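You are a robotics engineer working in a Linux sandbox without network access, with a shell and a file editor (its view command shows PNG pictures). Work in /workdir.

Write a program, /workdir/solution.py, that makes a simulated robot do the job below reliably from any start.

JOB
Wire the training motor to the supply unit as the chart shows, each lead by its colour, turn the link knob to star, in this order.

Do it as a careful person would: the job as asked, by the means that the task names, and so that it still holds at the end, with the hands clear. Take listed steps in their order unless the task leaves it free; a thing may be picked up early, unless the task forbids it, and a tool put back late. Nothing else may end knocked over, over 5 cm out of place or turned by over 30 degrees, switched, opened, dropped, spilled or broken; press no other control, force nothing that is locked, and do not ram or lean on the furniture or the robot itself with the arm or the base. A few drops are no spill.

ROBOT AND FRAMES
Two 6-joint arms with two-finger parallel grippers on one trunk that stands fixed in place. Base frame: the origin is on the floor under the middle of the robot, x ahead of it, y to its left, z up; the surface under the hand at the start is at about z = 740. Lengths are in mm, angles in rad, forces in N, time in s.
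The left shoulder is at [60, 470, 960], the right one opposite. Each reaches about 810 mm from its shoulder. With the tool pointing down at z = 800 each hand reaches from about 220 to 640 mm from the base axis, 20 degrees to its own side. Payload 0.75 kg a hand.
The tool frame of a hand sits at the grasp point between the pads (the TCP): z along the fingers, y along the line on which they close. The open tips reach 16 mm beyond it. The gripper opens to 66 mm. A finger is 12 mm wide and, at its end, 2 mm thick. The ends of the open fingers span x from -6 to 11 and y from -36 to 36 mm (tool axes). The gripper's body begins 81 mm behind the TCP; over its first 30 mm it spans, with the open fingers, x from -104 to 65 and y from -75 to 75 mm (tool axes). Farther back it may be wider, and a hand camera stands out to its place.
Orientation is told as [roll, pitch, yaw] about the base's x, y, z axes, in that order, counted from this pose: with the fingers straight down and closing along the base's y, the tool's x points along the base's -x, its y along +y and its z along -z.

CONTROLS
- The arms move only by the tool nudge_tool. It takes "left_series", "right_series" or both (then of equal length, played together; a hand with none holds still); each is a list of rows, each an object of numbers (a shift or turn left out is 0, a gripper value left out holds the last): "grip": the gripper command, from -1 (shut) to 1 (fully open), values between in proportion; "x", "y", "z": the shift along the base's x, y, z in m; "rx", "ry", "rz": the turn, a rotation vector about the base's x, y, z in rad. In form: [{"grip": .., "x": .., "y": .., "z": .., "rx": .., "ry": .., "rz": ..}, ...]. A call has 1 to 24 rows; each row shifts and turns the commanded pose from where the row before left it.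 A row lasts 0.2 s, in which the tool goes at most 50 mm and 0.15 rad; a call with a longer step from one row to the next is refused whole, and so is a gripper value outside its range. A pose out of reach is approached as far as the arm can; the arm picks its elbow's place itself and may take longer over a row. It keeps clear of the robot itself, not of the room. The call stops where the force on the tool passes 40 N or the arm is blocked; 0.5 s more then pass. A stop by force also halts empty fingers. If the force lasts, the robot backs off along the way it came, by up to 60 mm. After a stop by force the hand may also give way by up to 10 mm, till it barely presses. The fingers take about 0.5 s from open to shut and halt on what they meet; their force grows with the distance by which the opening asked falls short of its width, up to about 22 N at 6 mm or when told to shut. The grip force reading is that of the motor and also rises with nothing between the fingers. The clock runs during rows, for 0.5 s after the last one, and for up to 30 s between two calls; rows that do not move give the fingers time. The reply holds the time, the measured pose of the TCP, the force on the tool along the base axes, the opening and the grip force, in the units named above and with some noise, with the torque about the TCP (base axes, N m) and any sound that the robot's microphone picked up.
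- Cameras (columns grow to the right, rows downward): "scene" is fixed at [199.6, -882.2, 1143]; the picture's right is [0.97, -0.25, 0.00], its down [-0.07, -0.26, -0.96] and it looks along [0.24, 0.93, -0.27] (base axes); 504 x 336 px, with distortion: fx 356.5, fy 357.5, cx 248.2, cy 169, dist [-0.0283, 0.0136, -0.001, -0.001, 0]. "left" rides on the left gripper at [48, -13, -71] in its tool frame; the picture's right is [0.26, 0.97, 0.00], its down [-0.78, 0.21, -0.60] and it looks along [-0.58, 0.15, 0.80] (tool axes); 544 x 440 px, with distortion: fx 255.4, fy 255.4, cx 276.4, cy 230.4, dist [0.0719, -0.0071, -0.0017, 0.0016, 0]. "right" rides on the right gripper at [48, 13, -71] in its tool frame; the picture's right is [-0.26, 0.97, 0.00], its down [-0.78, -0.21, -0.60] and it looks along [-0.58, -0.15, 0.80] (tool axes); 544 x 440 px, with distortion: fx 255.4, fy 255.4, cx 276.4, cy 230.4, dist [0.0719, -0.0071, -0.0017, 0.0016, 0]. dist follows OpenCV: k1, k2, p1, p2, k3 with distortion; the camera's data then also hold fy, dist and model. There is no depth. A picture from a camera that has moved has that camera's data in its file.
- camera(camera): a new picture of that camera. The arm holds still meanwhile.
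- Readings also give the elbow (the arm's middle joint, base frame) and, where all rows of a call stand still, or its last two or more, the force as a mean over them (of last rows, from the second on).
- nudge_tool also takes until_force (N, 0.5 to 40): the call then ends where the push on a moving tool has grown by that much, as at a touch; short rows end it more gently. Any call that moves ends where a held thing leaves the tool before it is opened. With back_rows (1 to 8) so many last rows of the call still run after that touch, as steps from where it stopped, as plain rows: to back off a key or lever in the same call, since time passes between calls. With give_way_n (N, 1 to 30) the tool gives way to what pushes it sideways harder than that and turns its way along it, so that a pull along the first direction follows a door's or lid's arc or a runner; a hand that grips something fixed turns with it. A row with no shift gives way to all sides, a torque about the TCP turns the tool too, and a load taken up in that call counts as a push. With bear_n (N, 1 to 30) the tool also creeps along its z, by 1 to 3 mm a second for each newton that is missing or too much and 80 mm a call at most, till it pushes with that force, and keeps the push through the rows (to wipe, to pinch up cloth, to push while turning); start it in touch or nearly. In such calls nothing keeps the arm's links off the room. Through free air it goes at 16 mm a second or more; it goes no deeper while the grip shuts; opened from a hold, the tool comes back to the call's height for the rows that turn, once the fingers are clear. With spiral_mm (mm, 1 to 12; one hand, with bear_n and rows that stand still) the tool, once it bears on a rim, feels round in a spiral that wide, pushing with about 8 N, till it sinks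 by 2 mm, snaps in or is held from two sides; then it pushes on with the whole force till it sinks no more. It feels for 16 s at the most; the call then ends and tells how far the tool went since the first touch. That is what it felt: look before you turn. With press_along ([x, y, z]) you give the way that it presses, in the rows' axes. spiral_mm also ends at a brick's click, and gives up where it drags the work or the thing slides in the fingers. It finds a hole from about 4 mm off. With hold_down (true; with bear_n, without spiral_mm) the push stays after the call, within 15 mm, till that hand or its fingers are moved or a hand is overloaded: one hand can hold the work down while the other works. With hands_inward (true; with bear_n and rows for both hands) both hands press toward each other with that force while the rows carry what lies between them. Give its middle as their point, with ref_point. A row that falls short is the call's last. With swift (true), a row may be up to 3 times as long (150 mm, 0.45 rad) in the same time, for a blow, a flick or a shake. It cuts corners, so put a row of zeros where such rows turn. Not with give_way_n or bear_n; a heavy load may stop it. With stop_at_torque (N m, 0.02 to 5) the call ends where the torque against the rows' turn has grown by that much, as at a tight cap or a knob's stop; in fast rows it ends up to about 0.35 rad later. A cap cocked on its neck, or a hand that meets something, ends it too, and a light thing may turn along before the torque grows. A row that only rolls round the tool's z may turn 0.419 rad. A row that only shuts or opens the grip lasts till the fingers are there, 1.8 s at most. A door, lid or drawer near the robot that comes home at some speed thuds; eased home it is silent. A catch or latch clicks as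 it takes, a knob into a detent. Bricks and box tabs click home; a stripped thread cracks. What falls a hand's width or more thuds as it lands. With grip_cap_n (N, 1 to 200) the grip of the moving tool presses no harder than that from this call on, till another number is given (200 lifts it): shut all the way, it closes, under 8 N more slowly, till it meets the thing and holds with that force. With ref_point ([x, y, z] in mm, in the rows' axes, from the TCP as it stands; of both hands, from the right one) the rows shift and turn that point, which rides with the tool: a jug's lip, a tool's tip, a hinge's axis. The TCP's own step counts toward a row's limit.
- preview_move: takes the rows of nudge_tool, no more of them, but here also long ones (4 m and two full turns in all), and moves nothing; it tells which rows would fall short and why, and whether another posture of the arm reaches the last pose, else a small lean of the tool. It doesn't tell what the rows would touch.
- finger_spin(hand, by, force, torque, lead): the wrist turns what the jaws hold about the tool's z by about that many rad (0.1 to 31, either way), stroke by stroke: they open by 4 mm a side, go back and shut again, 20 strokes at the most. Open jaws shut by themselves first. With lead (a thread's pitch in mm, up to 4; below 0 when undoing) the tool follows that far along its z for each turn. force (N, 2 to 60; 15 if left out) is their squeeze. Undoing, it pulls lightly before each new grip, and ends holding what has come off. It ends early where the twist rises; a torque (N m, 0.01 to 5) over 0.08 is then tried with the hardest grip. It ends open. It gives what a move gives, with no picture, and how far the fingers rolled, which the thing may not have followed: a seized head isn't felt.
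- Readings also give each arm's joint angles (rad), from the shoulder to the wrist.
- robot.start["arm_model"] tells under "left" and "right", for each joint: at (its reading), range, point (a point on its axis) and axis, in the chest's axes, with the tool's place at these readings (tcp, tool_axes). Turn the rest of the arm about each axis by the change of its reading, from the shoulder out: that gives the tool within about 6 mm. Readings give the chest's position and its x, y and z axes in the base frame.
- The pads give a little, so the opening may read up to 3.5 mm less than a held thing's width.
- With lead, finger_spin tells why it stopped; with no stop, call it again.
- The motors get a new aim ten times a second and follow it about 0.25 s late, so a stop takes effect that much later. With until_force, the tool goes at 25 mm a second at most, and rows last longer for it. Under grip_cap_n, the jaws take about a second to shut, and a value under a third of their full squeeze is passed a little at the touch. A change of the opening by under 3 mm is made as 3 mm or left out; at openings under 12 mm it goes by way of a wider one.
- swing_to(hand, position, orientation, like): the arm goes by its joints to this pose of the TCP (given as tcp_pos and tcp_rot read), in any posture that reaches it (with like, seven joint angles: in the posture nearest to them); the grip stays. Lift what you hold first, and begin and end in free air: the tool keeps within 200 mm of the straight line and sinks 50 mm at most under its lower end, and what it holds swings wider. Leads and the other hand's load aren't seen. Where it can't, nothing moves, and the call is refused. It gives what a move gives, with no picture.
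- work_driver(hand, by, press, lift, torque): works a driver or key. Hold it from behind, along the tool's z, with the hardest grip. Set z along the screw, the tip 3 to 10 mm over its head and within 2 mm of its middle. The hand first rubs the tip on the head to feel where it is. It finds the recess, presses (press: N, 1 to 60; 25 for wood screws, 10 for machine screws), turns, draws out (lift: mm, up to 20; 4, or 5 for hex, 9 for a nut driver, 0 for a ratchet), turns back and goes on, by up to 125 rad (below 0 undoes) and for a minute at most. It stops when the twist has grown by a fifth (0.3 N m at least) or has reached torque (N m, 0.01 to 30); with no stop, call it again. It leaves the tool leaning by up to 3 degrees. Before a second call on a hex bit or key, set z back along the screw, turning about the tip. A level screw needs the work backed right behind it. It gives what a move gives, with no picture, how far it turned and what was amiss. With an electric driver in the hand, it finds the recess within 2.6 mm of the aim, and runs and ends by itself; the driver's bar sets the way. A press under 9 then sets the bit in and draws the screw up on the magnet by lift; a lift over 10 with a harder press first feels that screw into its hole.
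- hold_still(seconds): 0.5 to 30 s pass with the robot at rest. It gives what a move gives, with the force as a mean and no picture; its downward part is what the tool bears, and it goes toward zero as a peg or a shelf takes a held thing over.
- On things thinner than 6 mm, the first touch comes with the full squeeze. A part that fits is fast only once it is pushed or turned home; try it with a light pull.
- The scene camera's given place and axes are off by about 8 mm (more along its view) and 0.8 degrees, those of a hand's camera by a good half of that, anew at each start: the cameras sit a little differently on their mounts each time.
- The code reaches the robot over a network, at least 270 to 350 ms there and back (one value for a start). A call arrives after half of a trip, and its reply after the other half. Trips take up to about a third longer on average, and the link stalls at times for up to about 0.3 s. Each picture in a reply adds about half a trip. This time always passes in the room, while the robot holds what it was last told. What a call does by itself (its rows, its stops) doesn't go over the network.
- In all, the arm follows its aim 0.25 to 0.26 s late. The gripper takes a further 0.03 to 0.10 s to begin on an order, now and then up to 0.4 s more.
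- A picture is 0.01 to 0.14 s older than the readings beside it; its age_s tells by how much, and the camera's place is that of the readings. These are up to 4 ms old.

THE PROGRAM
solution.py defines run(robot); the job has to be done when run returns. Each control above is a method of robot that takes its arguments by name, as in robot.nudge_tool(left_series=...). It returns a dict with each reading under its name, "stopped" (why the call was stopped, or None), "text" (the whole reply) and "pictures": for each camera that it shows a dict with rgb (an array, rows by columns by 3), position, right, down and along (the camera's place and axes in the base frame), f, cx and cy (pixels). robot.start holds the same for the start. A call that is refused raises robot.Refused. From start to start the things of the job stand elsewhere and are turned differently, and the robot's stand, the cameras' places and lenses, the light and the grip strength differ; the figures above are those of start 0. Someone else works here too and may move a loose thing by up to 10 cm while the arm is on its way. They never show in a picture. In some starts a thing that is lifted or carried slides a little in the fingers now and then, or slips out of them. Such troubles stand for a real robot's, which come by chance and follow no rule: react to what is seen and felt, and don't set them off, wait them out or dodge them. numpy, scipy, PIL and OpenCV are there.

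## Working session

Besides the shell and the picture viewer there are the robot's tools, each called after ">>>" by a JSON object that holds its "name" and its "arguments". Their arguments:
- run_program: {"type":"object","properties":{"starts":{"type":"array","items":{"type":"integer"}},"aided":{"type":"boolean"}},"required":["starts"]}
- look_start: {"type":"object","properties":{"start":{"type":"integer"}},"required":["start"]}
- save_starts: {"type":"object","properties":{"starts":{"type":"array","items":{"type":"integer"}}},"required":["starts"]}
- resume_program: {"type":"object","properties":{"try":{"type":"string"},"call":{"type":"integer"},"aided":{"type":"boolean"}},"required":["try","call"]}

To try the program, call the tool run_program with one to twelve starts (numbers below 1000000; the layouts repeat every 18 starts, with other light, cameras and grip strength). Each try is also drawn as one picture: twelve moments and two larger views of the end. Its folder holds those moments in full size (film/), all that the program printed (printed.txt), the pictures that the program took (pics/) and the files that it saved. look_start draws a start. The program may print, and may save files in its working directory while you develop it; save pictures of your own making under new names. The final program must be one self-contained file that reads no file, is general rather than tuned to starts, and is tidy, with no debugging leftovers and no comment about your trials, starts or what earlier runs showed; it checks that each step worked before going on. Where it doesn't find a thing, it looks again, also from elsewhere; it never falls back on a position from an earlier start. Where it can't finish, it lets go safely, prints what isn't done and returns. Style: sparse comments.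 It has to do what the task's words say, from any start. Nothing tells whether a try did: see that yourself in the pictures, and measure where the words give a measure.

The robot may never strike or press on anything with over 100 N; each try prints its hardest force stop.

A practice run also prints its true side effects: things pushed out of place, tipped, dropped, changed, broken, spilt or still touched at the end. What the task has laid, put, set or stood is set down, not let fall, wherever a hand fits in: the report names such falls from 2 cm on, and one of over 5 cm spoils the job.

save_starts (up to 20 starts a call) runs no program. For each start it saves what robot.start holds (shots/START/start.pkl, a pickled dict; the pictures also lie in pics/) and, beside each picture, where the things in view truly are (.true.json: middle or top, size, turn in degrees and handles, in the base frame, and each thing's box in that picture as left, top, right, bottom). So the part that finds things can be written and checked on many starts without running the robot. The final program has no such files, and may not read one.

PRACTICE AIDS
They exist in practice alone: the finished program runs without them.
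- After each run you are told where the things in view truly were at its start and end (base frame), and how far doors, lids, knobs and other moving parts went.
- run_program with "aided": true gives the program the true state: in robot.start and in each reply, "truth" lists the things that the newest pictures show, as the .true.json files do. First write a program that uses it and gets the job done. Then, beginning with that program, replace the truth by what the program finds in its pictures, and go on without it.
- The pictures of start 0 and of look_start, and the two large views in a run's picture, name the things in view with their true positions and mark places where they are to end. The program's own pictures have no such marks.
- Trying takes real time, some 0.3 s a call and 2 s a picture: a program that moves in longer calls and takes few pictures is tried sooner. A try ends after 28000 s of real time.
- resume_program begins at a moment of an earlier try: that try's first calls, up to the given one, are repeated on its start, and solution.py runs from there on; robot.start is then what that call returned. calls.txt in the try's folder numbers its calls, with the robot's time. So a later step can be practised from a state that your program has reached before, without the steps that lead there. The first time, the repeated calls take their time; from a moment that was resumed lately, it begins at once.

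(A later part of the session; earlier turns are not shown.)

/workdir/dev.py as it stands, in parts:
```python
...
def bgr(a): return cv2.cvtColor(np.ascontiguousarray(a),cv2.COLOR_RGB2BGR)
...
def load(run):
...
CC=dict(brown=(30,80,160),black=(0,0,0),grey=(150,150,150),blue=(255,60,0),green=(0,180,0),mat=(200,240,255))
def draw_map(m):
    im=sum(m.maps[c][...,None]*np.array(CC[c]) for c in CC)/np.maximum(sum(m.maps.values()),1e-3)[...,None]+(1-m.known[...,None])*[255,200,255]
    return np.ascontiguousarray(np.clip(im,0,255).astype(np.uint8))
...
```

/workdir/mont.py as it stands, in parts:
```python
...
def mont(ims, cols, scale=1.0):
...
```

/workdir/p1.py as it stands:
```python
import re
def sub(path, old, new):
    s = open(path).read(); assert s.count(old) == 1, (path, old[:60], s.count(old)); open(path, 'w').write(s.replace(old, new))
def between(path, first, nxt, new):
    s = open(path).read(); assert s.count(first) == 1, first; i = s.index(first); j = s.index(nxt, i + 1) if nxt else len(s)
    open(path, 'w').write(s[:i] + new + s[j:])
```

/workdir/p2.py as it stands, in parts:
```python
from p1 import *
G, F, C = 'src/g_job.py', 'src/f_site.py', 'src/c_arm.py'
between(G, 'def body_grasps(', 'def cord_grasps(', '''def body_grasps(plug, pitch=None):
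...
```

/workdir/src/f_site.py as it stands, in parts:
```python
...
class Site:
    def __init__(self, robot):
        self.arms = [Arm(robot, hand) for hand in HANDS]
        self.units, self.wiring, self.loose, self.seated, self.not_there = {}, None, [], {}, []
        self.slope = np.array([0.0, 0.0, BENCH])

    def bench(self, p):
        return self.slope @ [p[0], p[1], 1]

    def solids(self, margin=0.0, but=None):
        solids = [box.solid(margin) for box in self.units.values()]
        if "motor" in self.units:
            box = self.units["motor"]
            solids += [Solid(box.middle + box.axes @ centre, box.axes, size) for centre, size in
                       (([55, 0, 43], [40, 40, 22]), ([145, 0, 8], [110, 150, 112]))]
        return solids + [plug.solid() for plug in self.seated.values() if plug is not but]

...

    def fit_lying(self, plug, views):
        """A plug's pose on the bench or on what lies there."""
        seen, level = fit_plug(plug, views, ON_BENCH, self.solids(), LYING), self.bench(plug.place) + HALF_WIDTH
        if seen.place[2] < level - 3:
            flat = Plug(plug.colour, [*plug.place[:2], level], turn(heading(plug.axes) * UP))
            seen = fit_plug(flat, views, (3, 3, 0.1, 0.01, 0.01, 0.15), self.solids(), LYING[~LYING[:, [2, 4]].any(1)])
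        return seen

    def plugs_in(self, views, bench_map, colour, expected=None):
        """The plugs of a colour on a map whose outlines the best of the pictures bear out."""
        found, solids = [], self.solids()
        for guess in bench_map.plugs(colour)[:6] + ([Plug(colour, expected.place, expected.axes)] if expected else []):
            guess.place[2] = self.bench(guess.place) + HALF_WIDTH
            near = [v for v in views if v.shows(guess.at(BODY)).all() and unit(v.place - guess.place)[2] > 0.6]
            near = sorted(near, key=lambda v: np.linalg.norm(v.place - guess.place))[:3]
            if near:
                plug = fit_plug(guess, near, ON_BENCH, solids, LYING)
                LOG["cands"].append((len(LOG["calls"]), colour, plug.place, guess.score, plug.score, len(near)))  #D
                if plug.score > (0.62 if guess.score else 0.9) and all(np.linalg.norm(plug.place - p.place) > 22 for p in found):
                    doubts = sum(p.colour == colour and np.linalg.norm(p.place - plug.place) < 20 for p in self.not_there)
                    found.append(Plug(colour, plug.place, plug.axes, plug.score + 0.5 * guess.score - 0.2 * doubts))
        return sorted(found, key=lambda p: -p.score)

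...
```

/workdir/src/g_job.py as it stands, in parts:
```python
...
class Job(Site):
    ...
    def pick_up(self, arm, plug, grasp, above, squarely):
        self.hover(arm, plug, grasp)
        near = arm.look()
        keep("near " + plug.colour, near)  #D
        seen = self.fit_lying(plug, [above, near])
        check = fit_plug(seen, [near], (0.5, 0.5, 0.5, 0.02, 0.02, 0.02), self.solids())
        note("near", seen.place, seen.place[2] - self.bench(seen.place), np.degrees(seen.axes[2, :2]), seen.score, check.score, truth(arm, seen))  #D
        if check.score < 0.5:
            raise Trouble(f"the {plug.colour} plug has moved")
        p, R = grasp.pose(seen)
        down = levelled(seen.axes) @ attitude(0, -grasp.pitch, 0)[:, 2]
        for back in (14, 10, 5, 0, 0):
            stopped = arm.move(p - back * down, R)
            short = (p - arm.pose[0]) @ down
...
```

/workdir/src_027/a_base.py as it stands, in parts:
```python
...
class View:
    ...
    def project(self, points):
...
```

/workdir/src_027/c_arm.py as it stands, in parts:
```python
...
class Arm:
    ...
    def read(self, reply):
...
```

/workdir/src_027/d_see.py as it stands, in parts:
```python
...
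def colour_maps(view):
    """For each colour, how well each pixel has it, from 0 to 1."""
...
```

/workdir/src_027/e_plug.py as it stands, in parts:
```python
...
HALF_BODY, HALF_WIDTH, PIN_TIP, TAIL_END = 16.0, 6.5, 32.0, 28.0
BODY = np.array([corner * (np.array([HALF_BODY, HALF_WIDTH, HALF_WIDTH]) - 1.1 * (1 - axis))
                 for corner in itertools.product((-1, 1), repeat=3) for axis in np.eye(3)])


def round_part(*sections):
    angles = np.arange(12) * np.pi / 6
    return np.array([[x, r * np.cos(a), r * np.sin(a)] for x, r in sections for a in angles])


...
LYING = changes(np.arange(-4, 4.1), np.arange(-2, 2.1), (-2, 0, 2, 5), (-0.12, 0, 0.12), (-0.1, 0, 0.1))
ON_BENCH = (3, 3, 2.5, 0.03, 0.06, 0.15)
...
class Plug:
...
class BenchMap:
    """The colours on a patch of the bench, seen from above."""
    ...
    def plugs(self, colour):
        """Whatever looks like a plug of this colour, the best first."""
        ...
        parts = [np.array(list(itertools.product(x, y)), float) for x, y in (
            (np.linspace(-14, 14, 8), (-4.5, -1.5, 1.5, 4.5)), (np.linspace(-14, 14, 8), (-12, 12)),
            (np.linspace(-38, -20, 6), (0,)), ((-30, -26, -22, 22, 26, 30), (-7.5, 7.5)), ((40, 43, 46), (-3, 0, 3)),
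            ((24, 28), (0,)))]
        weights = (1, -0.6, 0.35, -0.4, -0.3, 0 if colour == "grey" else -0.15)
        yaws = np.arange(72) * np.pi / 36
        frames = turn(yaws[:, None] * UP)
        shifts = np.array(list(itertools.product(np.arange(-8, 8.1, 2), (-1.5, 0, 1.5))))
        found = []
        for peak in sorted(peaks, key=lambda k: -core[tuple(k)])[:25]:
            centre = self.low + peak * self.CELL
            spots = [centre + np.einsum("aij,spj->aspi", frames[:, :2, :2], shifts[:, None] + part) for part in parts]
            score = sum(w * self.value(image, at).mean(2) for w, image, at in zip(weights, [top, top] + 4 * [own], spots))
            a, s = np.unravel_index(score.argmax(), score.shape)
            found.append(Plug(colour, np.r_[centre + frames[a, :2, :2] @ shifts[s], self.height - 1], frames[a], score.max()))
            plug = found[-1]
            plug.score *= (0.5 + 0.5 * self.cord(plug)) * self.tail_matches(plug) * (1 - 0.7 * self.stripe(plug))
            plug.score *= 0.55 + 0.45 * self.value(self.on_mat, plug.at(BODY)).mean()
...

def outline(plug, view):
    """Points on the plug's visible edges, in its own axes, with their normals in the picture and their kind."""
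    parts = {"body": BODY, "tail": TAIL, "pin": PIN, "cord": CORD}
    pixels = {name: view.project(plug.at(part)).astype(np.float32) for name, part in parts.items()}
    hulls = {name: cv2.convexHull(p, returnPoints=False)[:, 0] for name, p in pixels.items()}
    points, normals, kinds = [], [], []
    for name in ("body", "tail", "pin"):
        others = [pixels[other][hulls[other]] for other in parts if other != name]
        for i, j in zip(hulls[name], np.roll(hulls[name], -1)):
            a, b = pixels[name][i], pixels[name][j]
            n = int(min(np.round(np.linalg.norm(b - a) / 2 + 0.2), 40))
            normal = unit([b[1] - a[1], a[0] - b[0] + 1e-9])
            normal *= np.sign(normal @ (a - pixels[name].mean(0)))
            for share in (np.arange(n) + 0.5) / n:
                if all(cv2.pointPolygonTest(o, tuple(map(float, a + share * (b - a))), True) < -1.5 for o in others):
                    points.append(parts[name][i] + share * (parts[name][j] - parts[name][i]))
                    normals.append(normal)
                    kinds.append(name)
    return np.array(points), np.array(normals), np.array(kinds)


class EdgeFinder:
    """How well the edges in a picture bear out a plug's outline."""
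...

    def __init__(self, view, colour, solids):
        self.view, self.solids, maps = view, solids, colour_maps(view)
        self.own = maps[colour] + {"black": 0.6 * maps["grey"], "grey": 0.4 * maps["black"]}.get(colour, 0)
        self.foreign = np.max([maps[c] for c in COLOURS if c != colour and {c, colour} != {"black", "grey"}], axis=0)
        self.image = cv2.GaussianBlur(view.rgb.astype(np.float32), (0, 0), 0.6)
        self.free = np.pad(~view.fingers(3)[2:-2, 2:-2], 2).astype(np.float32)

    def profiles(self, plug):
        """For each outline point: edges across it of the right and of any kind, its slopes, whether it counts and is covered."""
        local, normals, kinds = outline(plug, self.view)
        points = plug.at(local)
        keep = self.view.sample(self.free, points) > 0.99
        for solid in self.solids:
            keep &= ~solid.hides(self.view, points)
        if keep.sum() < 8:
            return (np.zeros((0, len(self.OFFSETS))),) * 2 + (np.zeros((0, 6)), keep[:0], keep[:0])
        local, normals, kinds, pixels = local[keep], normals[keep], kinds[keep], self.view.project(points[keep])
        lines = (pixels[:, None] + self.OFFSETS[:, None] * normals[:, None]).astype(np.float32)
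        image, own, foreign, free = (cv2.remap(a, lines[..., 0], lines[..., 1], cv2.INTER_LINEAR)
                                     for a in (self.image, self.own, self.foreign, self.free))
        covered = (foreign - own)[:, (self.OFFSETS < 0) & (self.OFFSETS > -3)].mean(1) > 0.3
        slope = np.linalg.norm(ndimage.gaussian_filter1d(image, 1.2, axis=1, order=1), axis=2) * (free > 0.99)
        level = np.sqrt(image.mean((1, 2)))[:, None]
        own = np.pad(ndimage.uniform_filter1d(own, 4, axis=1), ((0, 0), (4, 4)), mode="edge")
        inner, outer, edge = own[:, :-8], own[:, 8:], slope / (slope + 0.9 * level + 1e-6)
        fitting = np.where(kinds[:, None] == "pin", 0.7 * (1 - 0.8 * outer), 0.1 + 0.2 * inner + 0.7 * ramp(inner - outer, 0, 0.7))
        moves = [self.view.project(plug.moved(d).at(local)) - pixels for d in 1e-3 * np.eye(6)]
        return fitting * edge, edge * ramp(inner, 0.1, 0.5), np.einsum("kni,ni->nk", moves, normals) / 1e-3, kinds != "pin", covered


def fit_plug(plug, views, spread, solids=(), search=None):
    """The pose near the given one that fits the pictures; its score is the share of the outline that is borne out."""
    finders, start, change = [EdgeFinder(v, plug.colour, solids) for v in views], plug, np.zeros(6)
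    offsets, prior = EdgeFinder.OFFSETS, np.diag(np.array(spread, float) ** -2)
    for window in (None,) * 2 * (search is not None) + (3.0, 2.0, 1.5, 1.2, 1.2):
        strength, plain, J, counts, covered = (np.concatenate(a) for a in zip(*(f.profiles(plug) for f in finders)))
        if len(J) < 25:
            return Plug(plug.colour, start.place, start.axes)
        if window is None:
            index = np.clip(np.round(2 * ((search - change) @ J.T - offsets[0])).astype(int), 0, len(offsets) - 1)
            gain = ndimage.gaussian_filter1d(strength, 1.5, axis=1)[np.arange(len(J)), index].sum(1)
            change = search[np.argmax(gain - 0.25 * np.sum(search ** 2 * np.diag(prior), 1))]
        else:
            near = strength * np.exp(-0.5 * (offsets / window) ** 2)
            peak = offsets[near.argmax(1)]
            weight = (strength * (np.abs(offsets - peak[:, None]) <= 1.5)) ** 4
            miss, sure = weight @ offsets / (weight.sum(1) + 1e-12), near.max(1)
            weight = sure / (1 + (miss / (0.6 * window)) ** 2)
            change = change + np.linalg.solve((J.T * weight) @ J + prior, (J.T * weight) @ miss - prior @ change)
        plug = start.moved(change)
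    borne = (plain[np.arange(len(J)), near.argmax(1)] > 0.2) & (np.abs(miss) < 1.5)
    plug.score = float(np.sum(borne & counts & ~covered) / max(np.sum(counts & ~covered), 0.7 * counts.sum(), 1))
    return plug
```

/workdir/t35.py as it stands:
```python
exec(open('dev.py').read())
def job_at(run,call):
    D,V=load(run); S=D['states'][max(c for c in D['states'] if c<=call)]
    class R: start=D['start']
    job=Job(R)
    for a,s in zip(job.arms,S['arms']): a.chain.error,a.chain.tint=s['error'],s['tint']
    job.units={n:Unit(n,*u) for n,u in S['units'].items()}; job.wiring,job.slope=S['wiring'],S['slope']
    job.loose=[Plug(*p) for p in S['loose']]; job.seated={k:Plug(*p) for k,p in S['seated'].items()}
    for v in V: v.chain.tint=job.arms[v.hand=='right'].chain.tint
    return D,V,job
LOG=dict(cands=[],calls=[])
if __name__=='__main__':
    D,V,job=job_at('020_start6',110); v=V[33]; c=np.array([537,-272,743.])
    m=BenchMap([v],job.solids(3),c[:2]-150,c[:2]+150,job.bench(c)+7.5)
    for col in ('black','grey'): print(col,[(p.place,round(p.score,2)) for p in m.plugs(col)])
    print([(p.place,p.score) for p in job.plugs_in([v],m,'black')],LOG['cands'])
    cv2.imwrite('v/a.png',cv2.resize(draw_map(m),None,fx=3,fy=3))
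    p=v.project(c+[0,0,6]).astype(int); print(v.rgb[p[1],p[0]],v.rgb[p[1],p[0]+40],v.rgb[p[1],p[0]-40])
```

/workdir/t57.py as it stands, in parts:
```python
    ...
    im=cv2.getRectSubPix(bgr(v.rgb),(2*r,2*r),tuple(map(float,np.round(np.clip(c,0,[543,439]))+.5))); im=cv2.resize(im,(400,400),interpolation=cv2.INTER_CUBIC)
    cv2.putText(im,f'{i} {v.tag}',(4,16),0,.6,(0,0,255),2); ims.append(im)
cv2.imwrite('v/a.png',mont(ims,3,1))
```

```bash
cd /workdir && cat > t64.py <<'EOF'
exec(open('t35.py').read().split("if __name__")[0])
def note(*a): pass
# RUN r idx:x,y ... : crops with colour maps
D,V=load(sys.argv[1]); S=D['states'][max(D['states'])]; r=int(sys.argv[2]); ims=[]
for v in V: v.chain.tint=S['arms'][v.hand=='right']['tint']
for a in sys.argv[3:]:
    i,xy=a.split(':'); v=V[int(i)]; c=tuple(map(float,np.round(np.clip(v.project(np.array([*map(float,xy.split(',')),748.])[:3]),0,[543,439]))+.5))
    M=colour_maps(v); cm=np.clip(sum(M[k][...,None]*np.array(CC[k]) for k in CC)/np.maximum(sum(M[k] for k in CC),1e-3)[...,None],0,255).astype(np.uint8)
    pair=[cv2.resize(cv2.getRectSubPix(im,(2*r,2*r),c),(260,260),interpolation=cv2.INTER_CUBIC) for im in (bgr(v.rgb),cm)]
    cv2.putText(pair[0],f'{i} {v.tag}',(4,16),0,.5,(0,0,255),1); ims.append(np.vstack(pair))
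cv2.imwrite('v/a.png',mont(ims,6,1)); print([a['tint'] for a in S['arms']])
EOF
grep -E "view" runs/028_start15/log.txt | awk '{printf "%s%s:%s ", $1,$3,$4$5}' | cut -c1-2600
```

```text
[208]0:survey [210]1:survey [212]2:survey [214]3:survey [216]4:survey [219]5:survey [221]6:survey [223]7:survey [225]8:survey [227]9:survey [229]10:survey [231]11:survey [233]12:survey [235]13:survey [238]14:survey [240]15:survey [242]16:survey [244]17:survey [246]18:survey [248]19:survey [250]20:survey [252]21:survey [255]22:survey [257]23:survey [259]24:survey [261]25:survey [264]26:aboveblack [267]27:nearblack [276]28:heldblack [292]29:survey [294]30:survey [296]31:survey [298]32:survey [300]33:survey [303]34:survey [305]35:survey [307]36:survey [309]37:survey [311]38:survey [313]39:survey [315]40:survey [317]41:survey [319]42:survey [322]43:survey [324]44:survey [326]45:survey [328]46:survey [330]47:survey [332]48:survey [334]49:survey [336]50:survey [339]51:survey [341]52:survey [343]53:survey [345]54:survey [347]55:abovegreen [350]56:neargreen [358]57:heldgreen [375]58:abovebrown [378]59:nearbrown [386]60:heldbrown [402]61:abovegrey [405]62:abovegrey [407]63:abovegrey [409]64:survey [411]65:survey [413]66:survey [415]67:survey [417]68:survey [420]69:survey [422]70:survey [424]71:survey [426]72:survey [428]73:survey [430]74:survey [432]75:survey [434]76:survey [436]77:survey [439]78:survey [441]79:survey [443]80:survey [445]81:survey [447]82:survey [449]83:survey [451]84:survey [453]85:survey [456]86:survey [458]87:survey [460]88:survey [462]89:survey [465]90:aboveblack [478]91:aboveblack [481]92:nearblack [494]93:aboveblack [497]94:nearblack [505]95:heldblack [522]96:aboveblue [525]97:nearblue [533]98:heldblue [550]99:survey [552]100:survey [554]101:survey [556]102:survey [558]103:survey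 [561]104:survey [563]105:survey [565]106:survey [567]107:survey [569]108:survey [572]109:abovegrey [575]110:neargrey [578]111:abovegrey [581]112:neargrey [584]113:abovegrey [587]114:cordgrey [597]115:abovegrey [599]116:abovegrey [602]117:neargrey [605]118:abovegrey [608]119:neargrey [611]120:abovegrey [614]121:cordgrey [624]122:abovegrey [626]123:abovegrey [629]124:neargrey [632]125:abovegrey [635]126:cordgrey [645]127:abovegrey [647]128:abovegrey [650]129:neargrey [658]130:heldgrey [676]131:seatbrown [679]132:seatgrey 
```

```bash
cd /workdir && python t64.py 028_start15 45 61:364,-247 62:364,-247 63:364,-247 109:364,-247 110:364,-247 129:396,-264 6:524,-178 7:524,-178 14:524,-178 15:524,-178 87:524,-170 90:524,-170
```

```text
[array([ 0.09, -0.25]), array([ 0.08, -0.25])]
```

View /workdir/v/a.png

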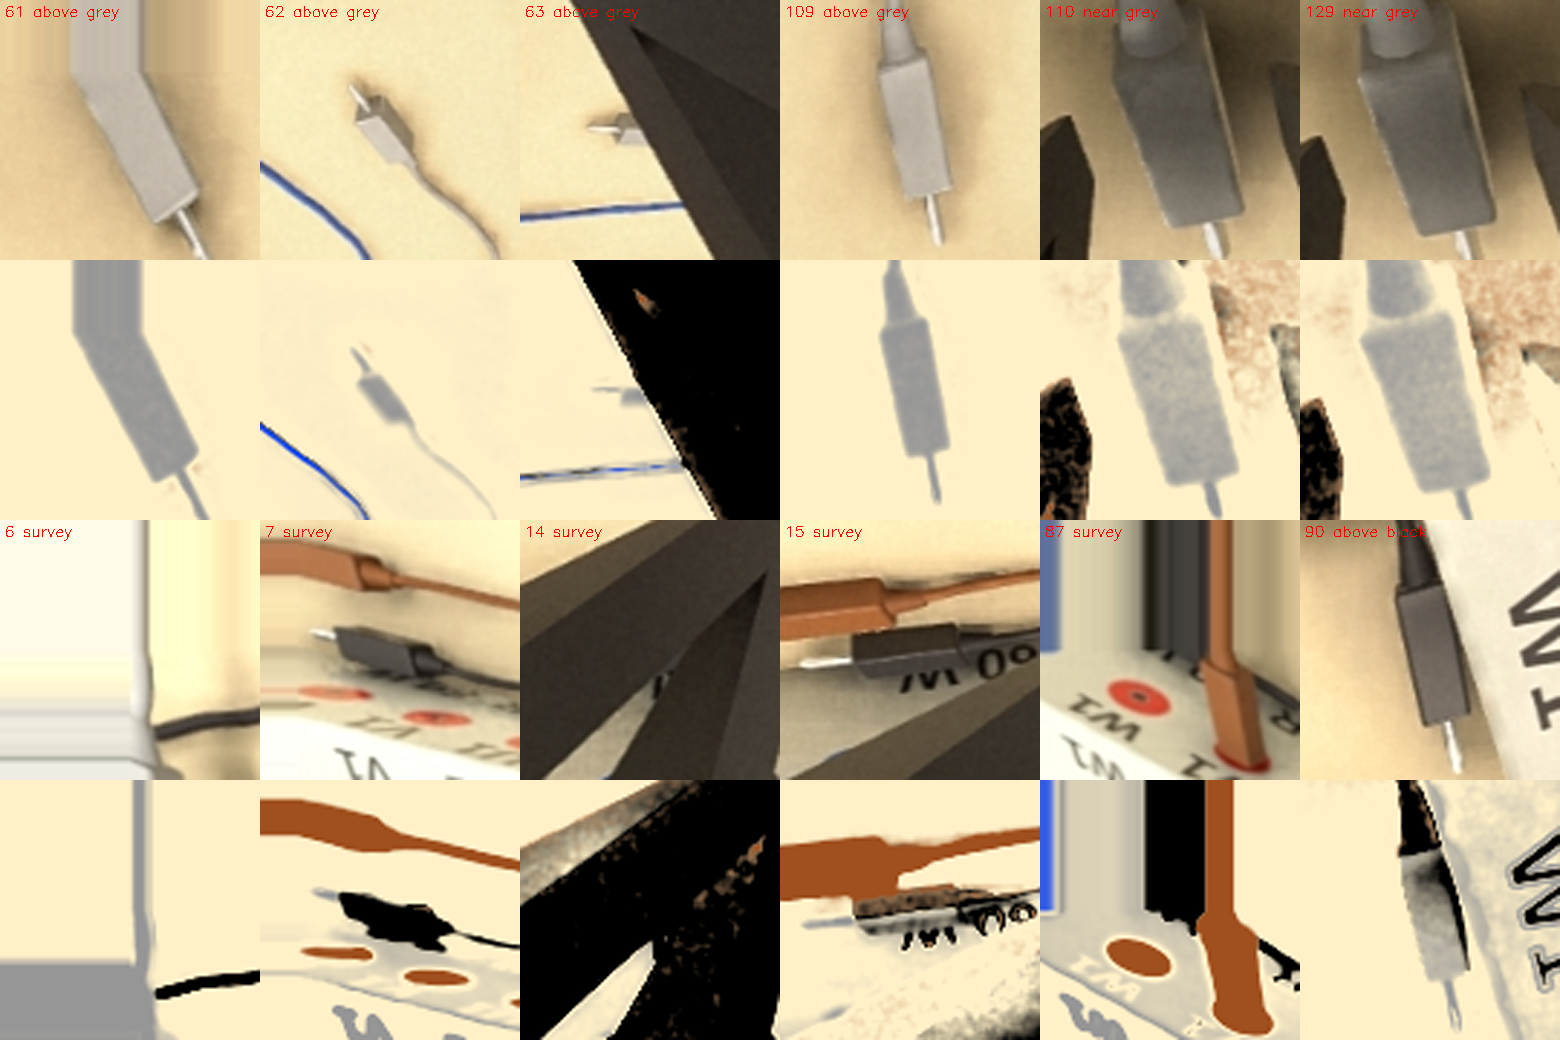

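```bash
cd /workdir && cat t52.py; cat > p3.py <<'EOF'
from p1 import *
G, F, E = 'src/g_job.py', 'src/f_site.py', 'src/e_plug.py'
sub(E, '''def round_part(''', '''TOP = BODY[BODY[:, 2] > 0]


def round_part(''')
sub(E, '''for axis in np.eye(3)])


TOP''', '''for axis in np.eye(3)])
TOP''')
sub(E, 'def outline(plug, view):', 'def outline(plug, view, body=BODY):')
sub(E, '{"body": BODY,', '{"body": body,')
sub(E, '''    def __init__(self, view, colour, solids):
        self.view, self.solids, maps = view, solids, colour_maps(view)''', '''    def __init__(self, view, colour, solids, body):
        self.view, self.solids, self.body, maps = view, solids, body, colour_maps(view)''')
sub(E, 'outline(plug, self.view)', 'outline(plug, self.view, self.body)')
sub(E, 'solids=(), search=None):', 'solids=(), search=None, body=BODY):')
sub(E, 'EdgeFinder(v, plug.colour, solids)', 'EdgeFinder(v, plug.colour, solids, body)')
between(F, '    def fit_lying(', '    def plugs_in(', '''    def fit_lying(self, plug, views, spread=ON_BENCH, search=LYING):
        """A plug's pose on the bench or on what lies there."""
        def worth(seen):
            return seen.score - 0.08 * max(0, self.bench(seen.place) + HALF_WIDTH - 2 - seen.place[2])

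        # A grey plug's sides may take on the mat's colour, so that only its top stands out.
        bodies = (BODY, TOP) if plug.colour == "grey" else (BODY,)
        return max((fit_plug(plug, views, spread, self.solids(), search, body) for body in bodies), key=worth)

''')
sub(F, "plug = fit_plug(guess, near, ON_BENCH, solids, LYING)", "plug = self.fit_lying(guess, near)")
sub(F, "found, solids = [], self.solids()\n", "found = []\n")
sub(G, "check = fit_plug(seen, [near], (0.5, 0.5, 0.5, 0.02, 0.02, 0.02), self.solids())", "check = self.fit_lying(seen, [near], (0.5, 0.5, 0.5, 0.02, 0.02, 0.02), None)")
EOF
python p3.py; cat > t65.py <<'EOF'
exec(open('t35.py').read().split("if __name__")[0])
def note(*a): pass
import os
# grey near fits with both models
ims=[]
for d in sorted(sum((glob.glob(f'runs/{r}') for r in sys.argv[1:]),[])):
    run=d[5:]; D,V,job=job_at(run,10**6); slope=job.slope
    for i,v in enumerate(V):
        if v.tag=='near grey':
            S=D['states'][max(c for c in D['states'] if c<=v.call)]; job.seated={k:Plug(*p) for k,p in S['seated'].items()}
            a=V[i-1]; T=[np.array(t['centre']) for t in D['calls'][v.call-1][2]['truth'] if t['name']=='grey plug']; T=min(T,key=lambda t:np.linalg.norm(t-v.tcp))
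            m=BenchMap([a],job.solids(3),v.tcp[:2]-150,v.tcp[:2]+150,job.bench(v.tcp)+7.5); F=job.plugs_in([a],m,'grey')
            if not F: print(run,i,'none'); continue
            p=min(F,key=lambda p:np.linalg.norm(p.place-v.tcp)); line=f'{run} {i} above {p.score:.2f} '
            R=[]
            for b in (BODY,TOP):
                s=fit_plug(p,[a,v],ON_BENCH,job.solids(),LYING,b); c=fit_plug(s,[v],(0.5, 0.5, 0.5, 0.02, 0.02, 0.02),job.solids(),None,b); R.append(s)
                line+=f'| z {s.place[2]-job.bench(s.place):4.1f} sc {s.score:.2f} chk {c.score:.2f} '
            print(line,(R[1].place-R[0].place)@R[0].axes)
EOF
python t65.py '028_*' '027_*' | awk 'NR<=45'
```

```text
exec(open('t35.py').read().split("if __name__")[0])
from multiprocessing import Pool
def note(*a): pass
def one(run):
    D,V=load(run); groups=[]; out=[]
    for v in V:
        if v.tag in('survey','sockets'):
            if groups and v.call-groups[-1][-1].call<6: groups[-1].append(v)
            else: groups.append([v])
    for g in groups:
        later=[c for c in D['states'] if c>=g[-1].call]
        if not later: continue
        _,V2,job=job_at(run,min(later)); W=[v for v in V2 if g[0].call<=v.call<=g[-1].call]
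        for v in W: v.chain.error=job.arms[v.hand=='right'].chain.error; v.update()
        m=BenchMap(W,job.solids(4),(190,-560),(640,560),job.bench([400,0])+7.5); line=''
        for col in COLOURS:
            T=[np.array(t['centre']) for c in D['calls'][g[0].call:g[-1].call] for t in c[2].get('truth',[]) if t['name']==col+' plug' and t['centre'][2]<775]
            F=job.plugs_in(W,m,col) if job.open_sockets(col) else []
            ok=[bool(T) and min(np.linalg.norm(p.at([8,0,0])-t) for t in T)<14 for p in F]
            real=[p.score for p,k in zip(F,ok) if k]; false=[p.score for p,k in zip(F,ok) if not k]
            if len(real)<len(job.open_sockets(col)): line+=f' MISSING {col}'
            if real and min(real)<1.35: line+=f' {col} {min(real):.2f}'
            if false and max(false)>1.0: line+=f' {col}X{max(false):.2f}'
        out.append(f'[{g[-1].call}]{line}')
    return run+' '+' | '.join(out)
if __name__=='__main__':
    with Pool(6) as P:
        for l in P.imap(one,[d.split('/')[1] for a in sys.argv[1:] for d in sorted(glob.glob(f'runs/{a}_start*'))]): print(l)
027_start1 36 above 1.63 | z  5.8 sc 0.99 chk 0.98 | z  6.0 sc 0.95 chk 0.93  [-0.17 -0.08  0.17]
027_start1 72 above 1.23 | z  6.8 sc 0.67 chk 0.61 | z  8.6 sc 0.71 chk 0.59  [-0.41 -0.01  1.8 ]
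027_start12 35 above 1.65 | z  4.3 sc 0.97 chk 0.99 | z  4.8 sc 0.97 chk 0.96  [-0.28 -0.18  0.48]
027_start12 63 above 1.46 | z  4.2 sc 0.73 chk 0.85 | z  4.3 sc 0.74 chk 0.71  [-0.95  0.14  0.06]
027_start14 44 above 1.59 | z  4.9 sc 0.98 chk 0.97 | z  5.8 sc 0.97 chk 0.97  [-0.98  0.23  0.87]
027_start14 60 above 1.60 | z  5.5 sc 0.97 chk 0.98 | z  6.0 sc 0.97 chk 0.96  [-0.61 -0.01  0.54]
027_start15 35 above 1.54 | z  3.9 sc 0.91 chk 0.91 | z  4.5 sc 0.94 chk 0.95  [-0.68 -0.23  0.61]
027_start15 90 above 1.52 | z  1.1 sc 0.88 chk 0.87 | z  1.7 sc 0.96 chk 1.00  [-1.3   0.21  0.67]
027_start15 93 above 1.48 | z  0.9 sc 0.82 chk 0.78 | z  1.7 sc 0.82 chk 0.81  [-1.38  0.32  0.85]
027_start15 100 above 1.49 | z  1.1 sc 0.84 chk 0.84 | z  1.6 sc 0.93 chk 0.98  [-0.8   0.16  0.46]
027_start17 38 above 1.56 | z  5.5 sc 0.97 chk 0.98 | z  6.2 sc 0.92 chk 0.91  [-0.63 -0.27  0.76]
027_start17 77 above 1.61 | z  5.1 sc 0.88 chk 0.79 | z  5.6 sc 1.00 chk 1.00  [-0.32  0.17  0.53]
027_start17 79 above 1.64 | z  5.8 sc 0.89 chk 0.80 | z  6.2 sc 0.99 chk 0.99  [-0.34  0.16  0.46]
027_start17 84 above 1.63 | z  4.4 sc 0.98 chk 0.97 | z  4.8 sc 0.95 chk 0.97  [-0.41  0.11  0.45]
027_start3 35 above 1.63 | z  5.5 sc 0.97 chk 0.95 | z  6.3 sc 0.96 chk 0.95  [-0.9  -0.23  0.84]
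027_start3 63 above 1.53 | z  3.8 sc 0.95 chk 1.00 | z  4.0 sc 0.84 chk 0.76  [-0.98 -0.    0.25]
027_start4 35 above 1.61 | z  6.6 sc 0.85 chk 0.77 | z  6.7 sc 0.94 chk 0.94  [-0.12 -0.06  0.17]
027_start4 43 above 1.56 | z  6.4 sc 0.83 chk 0.73 | z  6.7 sc 0.92 chk 0.88  [-0.18 -0.1   0.29]
027_start4 70 above 1.64 | z  4.9 sc 0.92 chk 0.88 | z  5.9 sc 0.98 chk 0.96  [-0.8   0.4   0.98]
027_start4 83 above 1.55 | z  7.0 sc 0.81 chk 0.68 | z  7.0 sc 0.94 chk 0.94  [ 0.01  0.09 -0.03]
027_start4 87 above 1.67 | z  6.5 sc 0.96 chk 0.99 | z  7.6 sc 0.95 chk 0.94  [-1.1  -0.27  1.1 ]
027_start5 38 above 1.57 | z  6.8 sc 0.81 chk 0.65 | z  6.9 sc 0.98 chk 0.96  [-0.21 -0.05  0.06]
027_start5 68 above 1.55 | z  6.8 sc 0.80 chk 0.66 | z  6.8 sc 0.99 chk 0.99  [-0.13  0.01  0.03]
027_start5 84 above 1.56 | z  7.3 sc 0.73 chk 0.63 | z  7.7 sc 0.84 chk 0.76  [-0.27 -0.2   0.36]
027_start5 86 above 1.65 | z  6.4 sc 0.96 chk 0.97 | z  7.6 sc 0.95 chk 0.85  [-0.66 -0.3   1.12]
027_start6 35 above 1.32 | z  6.1 sc 0.92 chk 0.88 | z  6.1 sc 0.86 chk 0.77  [-0.12  0.02  0.04]
027_start6 61 above 1.52 | z  4.7 sc 0.87 chk 0.86 | z  5.5 sc 0.97 chk 0.96  [-1.33  0.31  0.77]
027_start9 54 above 1.63 | z  6.0 sc 0.98 chk 0.96 | z  6.3 sc 0.98 chk 0.98  [-0.43  0.01  0.27]
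027_start9 74 above 1.66 | z  6.8 sc 0.98 chk 0.96 | z  7.3 sc 0.97 chk 0.97  [-0.89 -0.12  0.47]
028_start15 110 above 1.43 | z  1.2 sc 0.80 chk 0.79 | z  1.7 sc 0.85 chk 0.85  [-1.2   0.13  0.47]
028_start15 112 above 1.43 | z  1.3 sc 0.82 chk 0.84 | z  2.0 sc 0.91 chk 0.94  [-1.22  0.21  0.74]
028_start15 117 above 1.50 | z  0.3 sc 0.83 chk 0.81 | z  0.9 sc 0.86 chk 0.82  [-3.26  0.25  0.65]
028_start15 119 above 1.42 | z  1.8 sc 0.70 chk 0.61 | z  2.2 sc 0.90 chk 0.92  [-2.66  0.05  0.33]
028_start15 124 above 1.50 | z  1.3 sc 0.68 chk 0.66 | z  1.4 sc 0.77 chk 0.72  [-2.75 -0.03  0.06]
028_start15 129 above 1.35 | z  1.5 sc 0.81 chk 0.83 | z  2.5 sc 0.94 chk 0.99  [-1.37  0.21  1.01]
```

```bash
cd /workdir && sed -i 's/^TOP = BODY\[BODY\[:, 2\] > 0\]/TOP = BODY[BODY[:, 2] > 6]/' src/e_plug.py && python t65.py '028_*' '027_*' | awk 'NR<=45'
```

```text
027_start1 36 above 1.63 | z  5.8 sc 0.99 chk 0.98 | z  7.3 sc 0.83 chk 0.77  [-1.28 -0.03  1.52]
027_start1 72 above 1.21 | z  7.3 sc 0.60 chk 0.61 | z  4.9 sc 0.69 chk 0.71  [ 2.44  1.9  -2.53]
027_start12 35 above 1.64 | z  4.3 sc 0.97 chk 0.99 | z  6.7 sc 0.83 chk 0.76  [-2.01 -0.21  2.38]
027_start12 63 above 1.45 | z  4.5 sc 0.77 chk 0.85 | z  7.0 sc 0.69 chk 0.47  [-2.31  0.46  2.54]
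027_start14 44 above 1.58 | z  4.8 sc 0.98 chk 0.97 | z  5.8 sc 0.80 chk 0.67  [-1.04  0.27  1.07]
027_start14 60 above 1.60 | z  5.4 sc 0.98 chk 0.98 | z  8.5 sc 0.83 chk 0.77  [-1.49 -0.14  3.05]
027_start15 35 above 1.53 | z  4.4 sc 0.94 chk 0.88 | z  6.8 sc 0.79 chk 0.70  [-2.11 -0.57  2.45]
027_start15 90 above 1.49 | z  1.0 sc 0.87 chk 0.88 | z  6.2 sc 0.87 chk 0.83  [-4.73  0.59  5.37]
027_start15 93 above 1.44 | z  2.0 sc 0.74 chk 0.63 | z  5.9 sc 0.81 chk 0.76  [-3.75  0.49  4.05]
027_start15 100 above 1.50 | z  2.1 sc 0.85 chk 0.84 | z  6.4 sc 0.86 chk 0.84  [-3.87  0.28  4.45]
027_start17 38 above 1.56 | z  5.4 sc 0.97 chk 0.99 | z  6.8 sc 0.80 chk 0.83  [-1.13 -0.22  1.4 ]
027_start17 77 above 1.61 | z  5.1 sc 0.88 chk 0.79 | z  4.4 sc 0.83 chk 0.88  [ 0.51  0.03 -0.7 ]
027_start17 79 above 1.64 | z  5.7 sc 0.89 chk 0.81 | z  5.4 sc 0.93 chk 0.94  [ 0.15 -0.01 -0.29]
027_start17 84 above 1.63 | z  4.4 sc 0.98 chk 0.97 | z  6.9 sc 0.91 chk 0.89  [-2.18  0.17  2.53]
027_start3 35 above 1.63 | z  5.5 sc 0.97 chk 0.95 | z  7.0 sc 0.76 chk 0.63  [-1.33 -0.23  1.5 ]
027_start3 63 above 1.53 | z  3.7 sc 0.95 chk 1.00 | z  5.8 sc 0.85 chk 0.82  [-1.78  0.14  2.16]
027_start4 35 above 1.61 | z  6.6 sc 0.85 chk 0.77 | z  6.7 sc 0.87 chk 0.80  [-0.12  0.08  0.14]
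027_start4 43 above 1.57 | z  6.4 sc 0.83 chk 0.71 | z  6.4 sc 0.85 chk 0.73  [ 0.17  0.12 -0.01]
027_start4 70 above 1.64 | z  4.9 sc 0.92 chk 0.88 | z  6.5 sc 0.94 chk 0.89  [-1.47  0.44  1.67]
027_start4 83 above 1.57 | z  7.1 sc 0.80 chk 0.68 | z  6.8 sc 0.85 chk 0.74  [ 0.28  0.21 -0.27]
027_start4 87 above 1.64 | z  6.9 sc 0.96 chk 0.99 | z 13.0 sc 0.77 chk 0.59  [-1.91 -0.99  6.12]
027_start5 38 above 1.57 | z  6.8 sc 0.81 chk 0.65 | z  6.9 sc 0.81 chk 0.71  [-0.25 -0.    0.12]
027_start5 68 above 1.55 | z  6.8 sc 0.80 chk 0.66 | z  7.1 sc 0.83 chk 0.72  [-0.44 -0.07  0.33]
027_start5 84 above 1.56 | z  7.3 sc 0.73 chk 0.63 | z  7.4 sc 0.81 chk 0.73  [ 0.07 -0.07  0.09]
027_start5 86 above 1.65 | z  6.4 sc 0.96 chk 0.97 | z  9.6 sc 0.83 chk 0.76  [-2.95 -0.35  2.99]
027_start6 35 above 1.26 | z  6.1 sc 0.92 chk 0.88 | z  8.4 sc 0.75 chk 0.69  [-2.05  0.2   2.31]
027_start6 61 above 1.49 | z  4.9 sc 0.87 chk 0.87 | z  6.9 sc 0.82 chk 0.75  [-2.69  0.32  1.98]
027_start9 54 above 1.63 | z  6.1 sc 0.98 chk 0.97 | z  7.0 sc 0.72 chk 0.67  [-1.    0.11  0.96]
027_start9 74 above 1.66 | z  6.8 sc 0.98 chk 0.96 | z  8.4 sc 0.85 chk 0.81  [-2.29 -0.07  1.57]
028_start15 110 above 1.47 | z  2.0 sc 0.75 chk 0.68 | z  6.5 sc 0.83 chk 0.79  [-4.51  0.44  4.6 ]
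028_start15 112 above 1.46 | z  2.0 sc 0.81 chk 0.84 | z  5.9 sc 0.82 chk 0.77  [-3.82  0.42  4.01]
028_start15 117 above 1.51 | z  1.7 sc 0.83 chk 0.80 | z  5.4 sc 0.84 chk 0.75  [-3.9   0.39  3.77]
028_start15 119 above 1.49 | z  2.4 sc 0.70 chk 0.62 | z  6.4 sc 0.81 chk 0.78  [-3.28  0.51  4.  ]
028_start15 124 above 1.49 | z  1.2 sc 0.68 chk 0.66 | z  5.3 sc 0.82 chk 0.79  [-4.76  0.41  4.13]
028_start15 129 above 1.45 | z  2.4 sc 0.74 chk 0.72 | z  6.1 sc 0.88 chk 0.87  [-3.4   0.34  3.72]
```

```bash
cd /workdir && cat > t66.py <<'EOF'
exec(open('t35.py').read().split("if __name__")[0])
def note(*a): pass
# RUN colour x,y  first:last ... : map of a group of views
run,col=sys.argv[1:3]; c=np.array([*map(float,sys.argv[3].split(','))]); ims=[]
for a in sys.argv[4:]:
    i,j=map(int,a.split(':')); D,V=load(run); call=min(k for k in D['states'] if k>=V[j].call); D,V,job=job_at(run,call); W=V[i:j+1]
    m=BenchMap(W,job.solids(4),(190,-560),(640,560),job.bench([400,0])+7.5); LOG['cands'].clear()
    print(a,[(p.place[:2].astype(int),round(p.score,2)) for p in m.plugs(col)],[(p.place[:2].astype(int),round(p.score,2)) for p in job.plugs_in(W,m,col)],[(x[2][:2].astype(int),round(x[4],2)) for x in LOG['cands']])
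    k=((c-m.low)/m.CELL)[::-1]; ims.append(cv2.resize(cv2.getRectSubPix(draw_map(m),(200,130),tuple(k)),None,fx=2.6,fy=2.6))
cv2.imwrite('v/a.png',mont(ims,3,1))
EOF
python t66.py 028_start15 grey 400,-230 0:9 0:17 0:25 64:73 64:81 64:89;  python t66.py 028_start15 black 440,-230 0:9 0:17 0:25 64:73 64:81 64:89
```

```text
0:9 [(array([ 391, -311]), np.float32(1.12))] [(array([ 391, -310]), np.float32(1.54))] [(array([ 391, -310]), 0.98)]
0:17 [(array([ 391, -310]), np.float32(1.13))] [(array([ 391, -310]), np.float32(1.34))] [(array([ 391, -310]), 0.78)]
0:25 [(array([ 391, -309]), np.float32(1.13))] [(array([ 392, -310]), np.float32(1.4))] [(array([ 392, -310]), 0.83)]
64:73 [(array([ 366, -247]), np.float32(0.96))] [(array([ 365, -246]), np.float32(1.45))] [(array([ 365, -246]), 0.97)]
64:81 [(array([ 366, -245]), np.float32(1.1))] [(array([ 365, -245]), np.float32(1.47))] [(array([ 365, -245]), 0.92)]
64:89 [(array([ 366, -247]), np.float32(1.11))] [(array([ 365, -245]), np.float32(1.48))] [(array([ 365, -245]), 0.92)]
0:9 [(array([341, 121]), np.float32(0.75)), (array([ 603, -422]), np.float32(0.55))] [(array([339, 121]), np.float32(1.34))] [(array([339, 121]), 0.97), (array([ 604, -422]), 0.47)]
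0:17 [(array([341, 121]), np.float32(0.79))] [(array([339, 121]), np.float32(1.36))] [(array([339, 121]), 0.97)]
0:25 [(array([341, 121]), np.float32(0.79))] [(array([339, 121]), np.float32(1.36))] [(array([339, 121]), 0.97)]
64:73 [] [] []
64:81 [] [] []
64:89 [(array([ 524, -169]), np.float32(0.76))] [(array([ 525, -169]), np.float32(1.23))] [(array([ 525, -169]), 0.85)]
```

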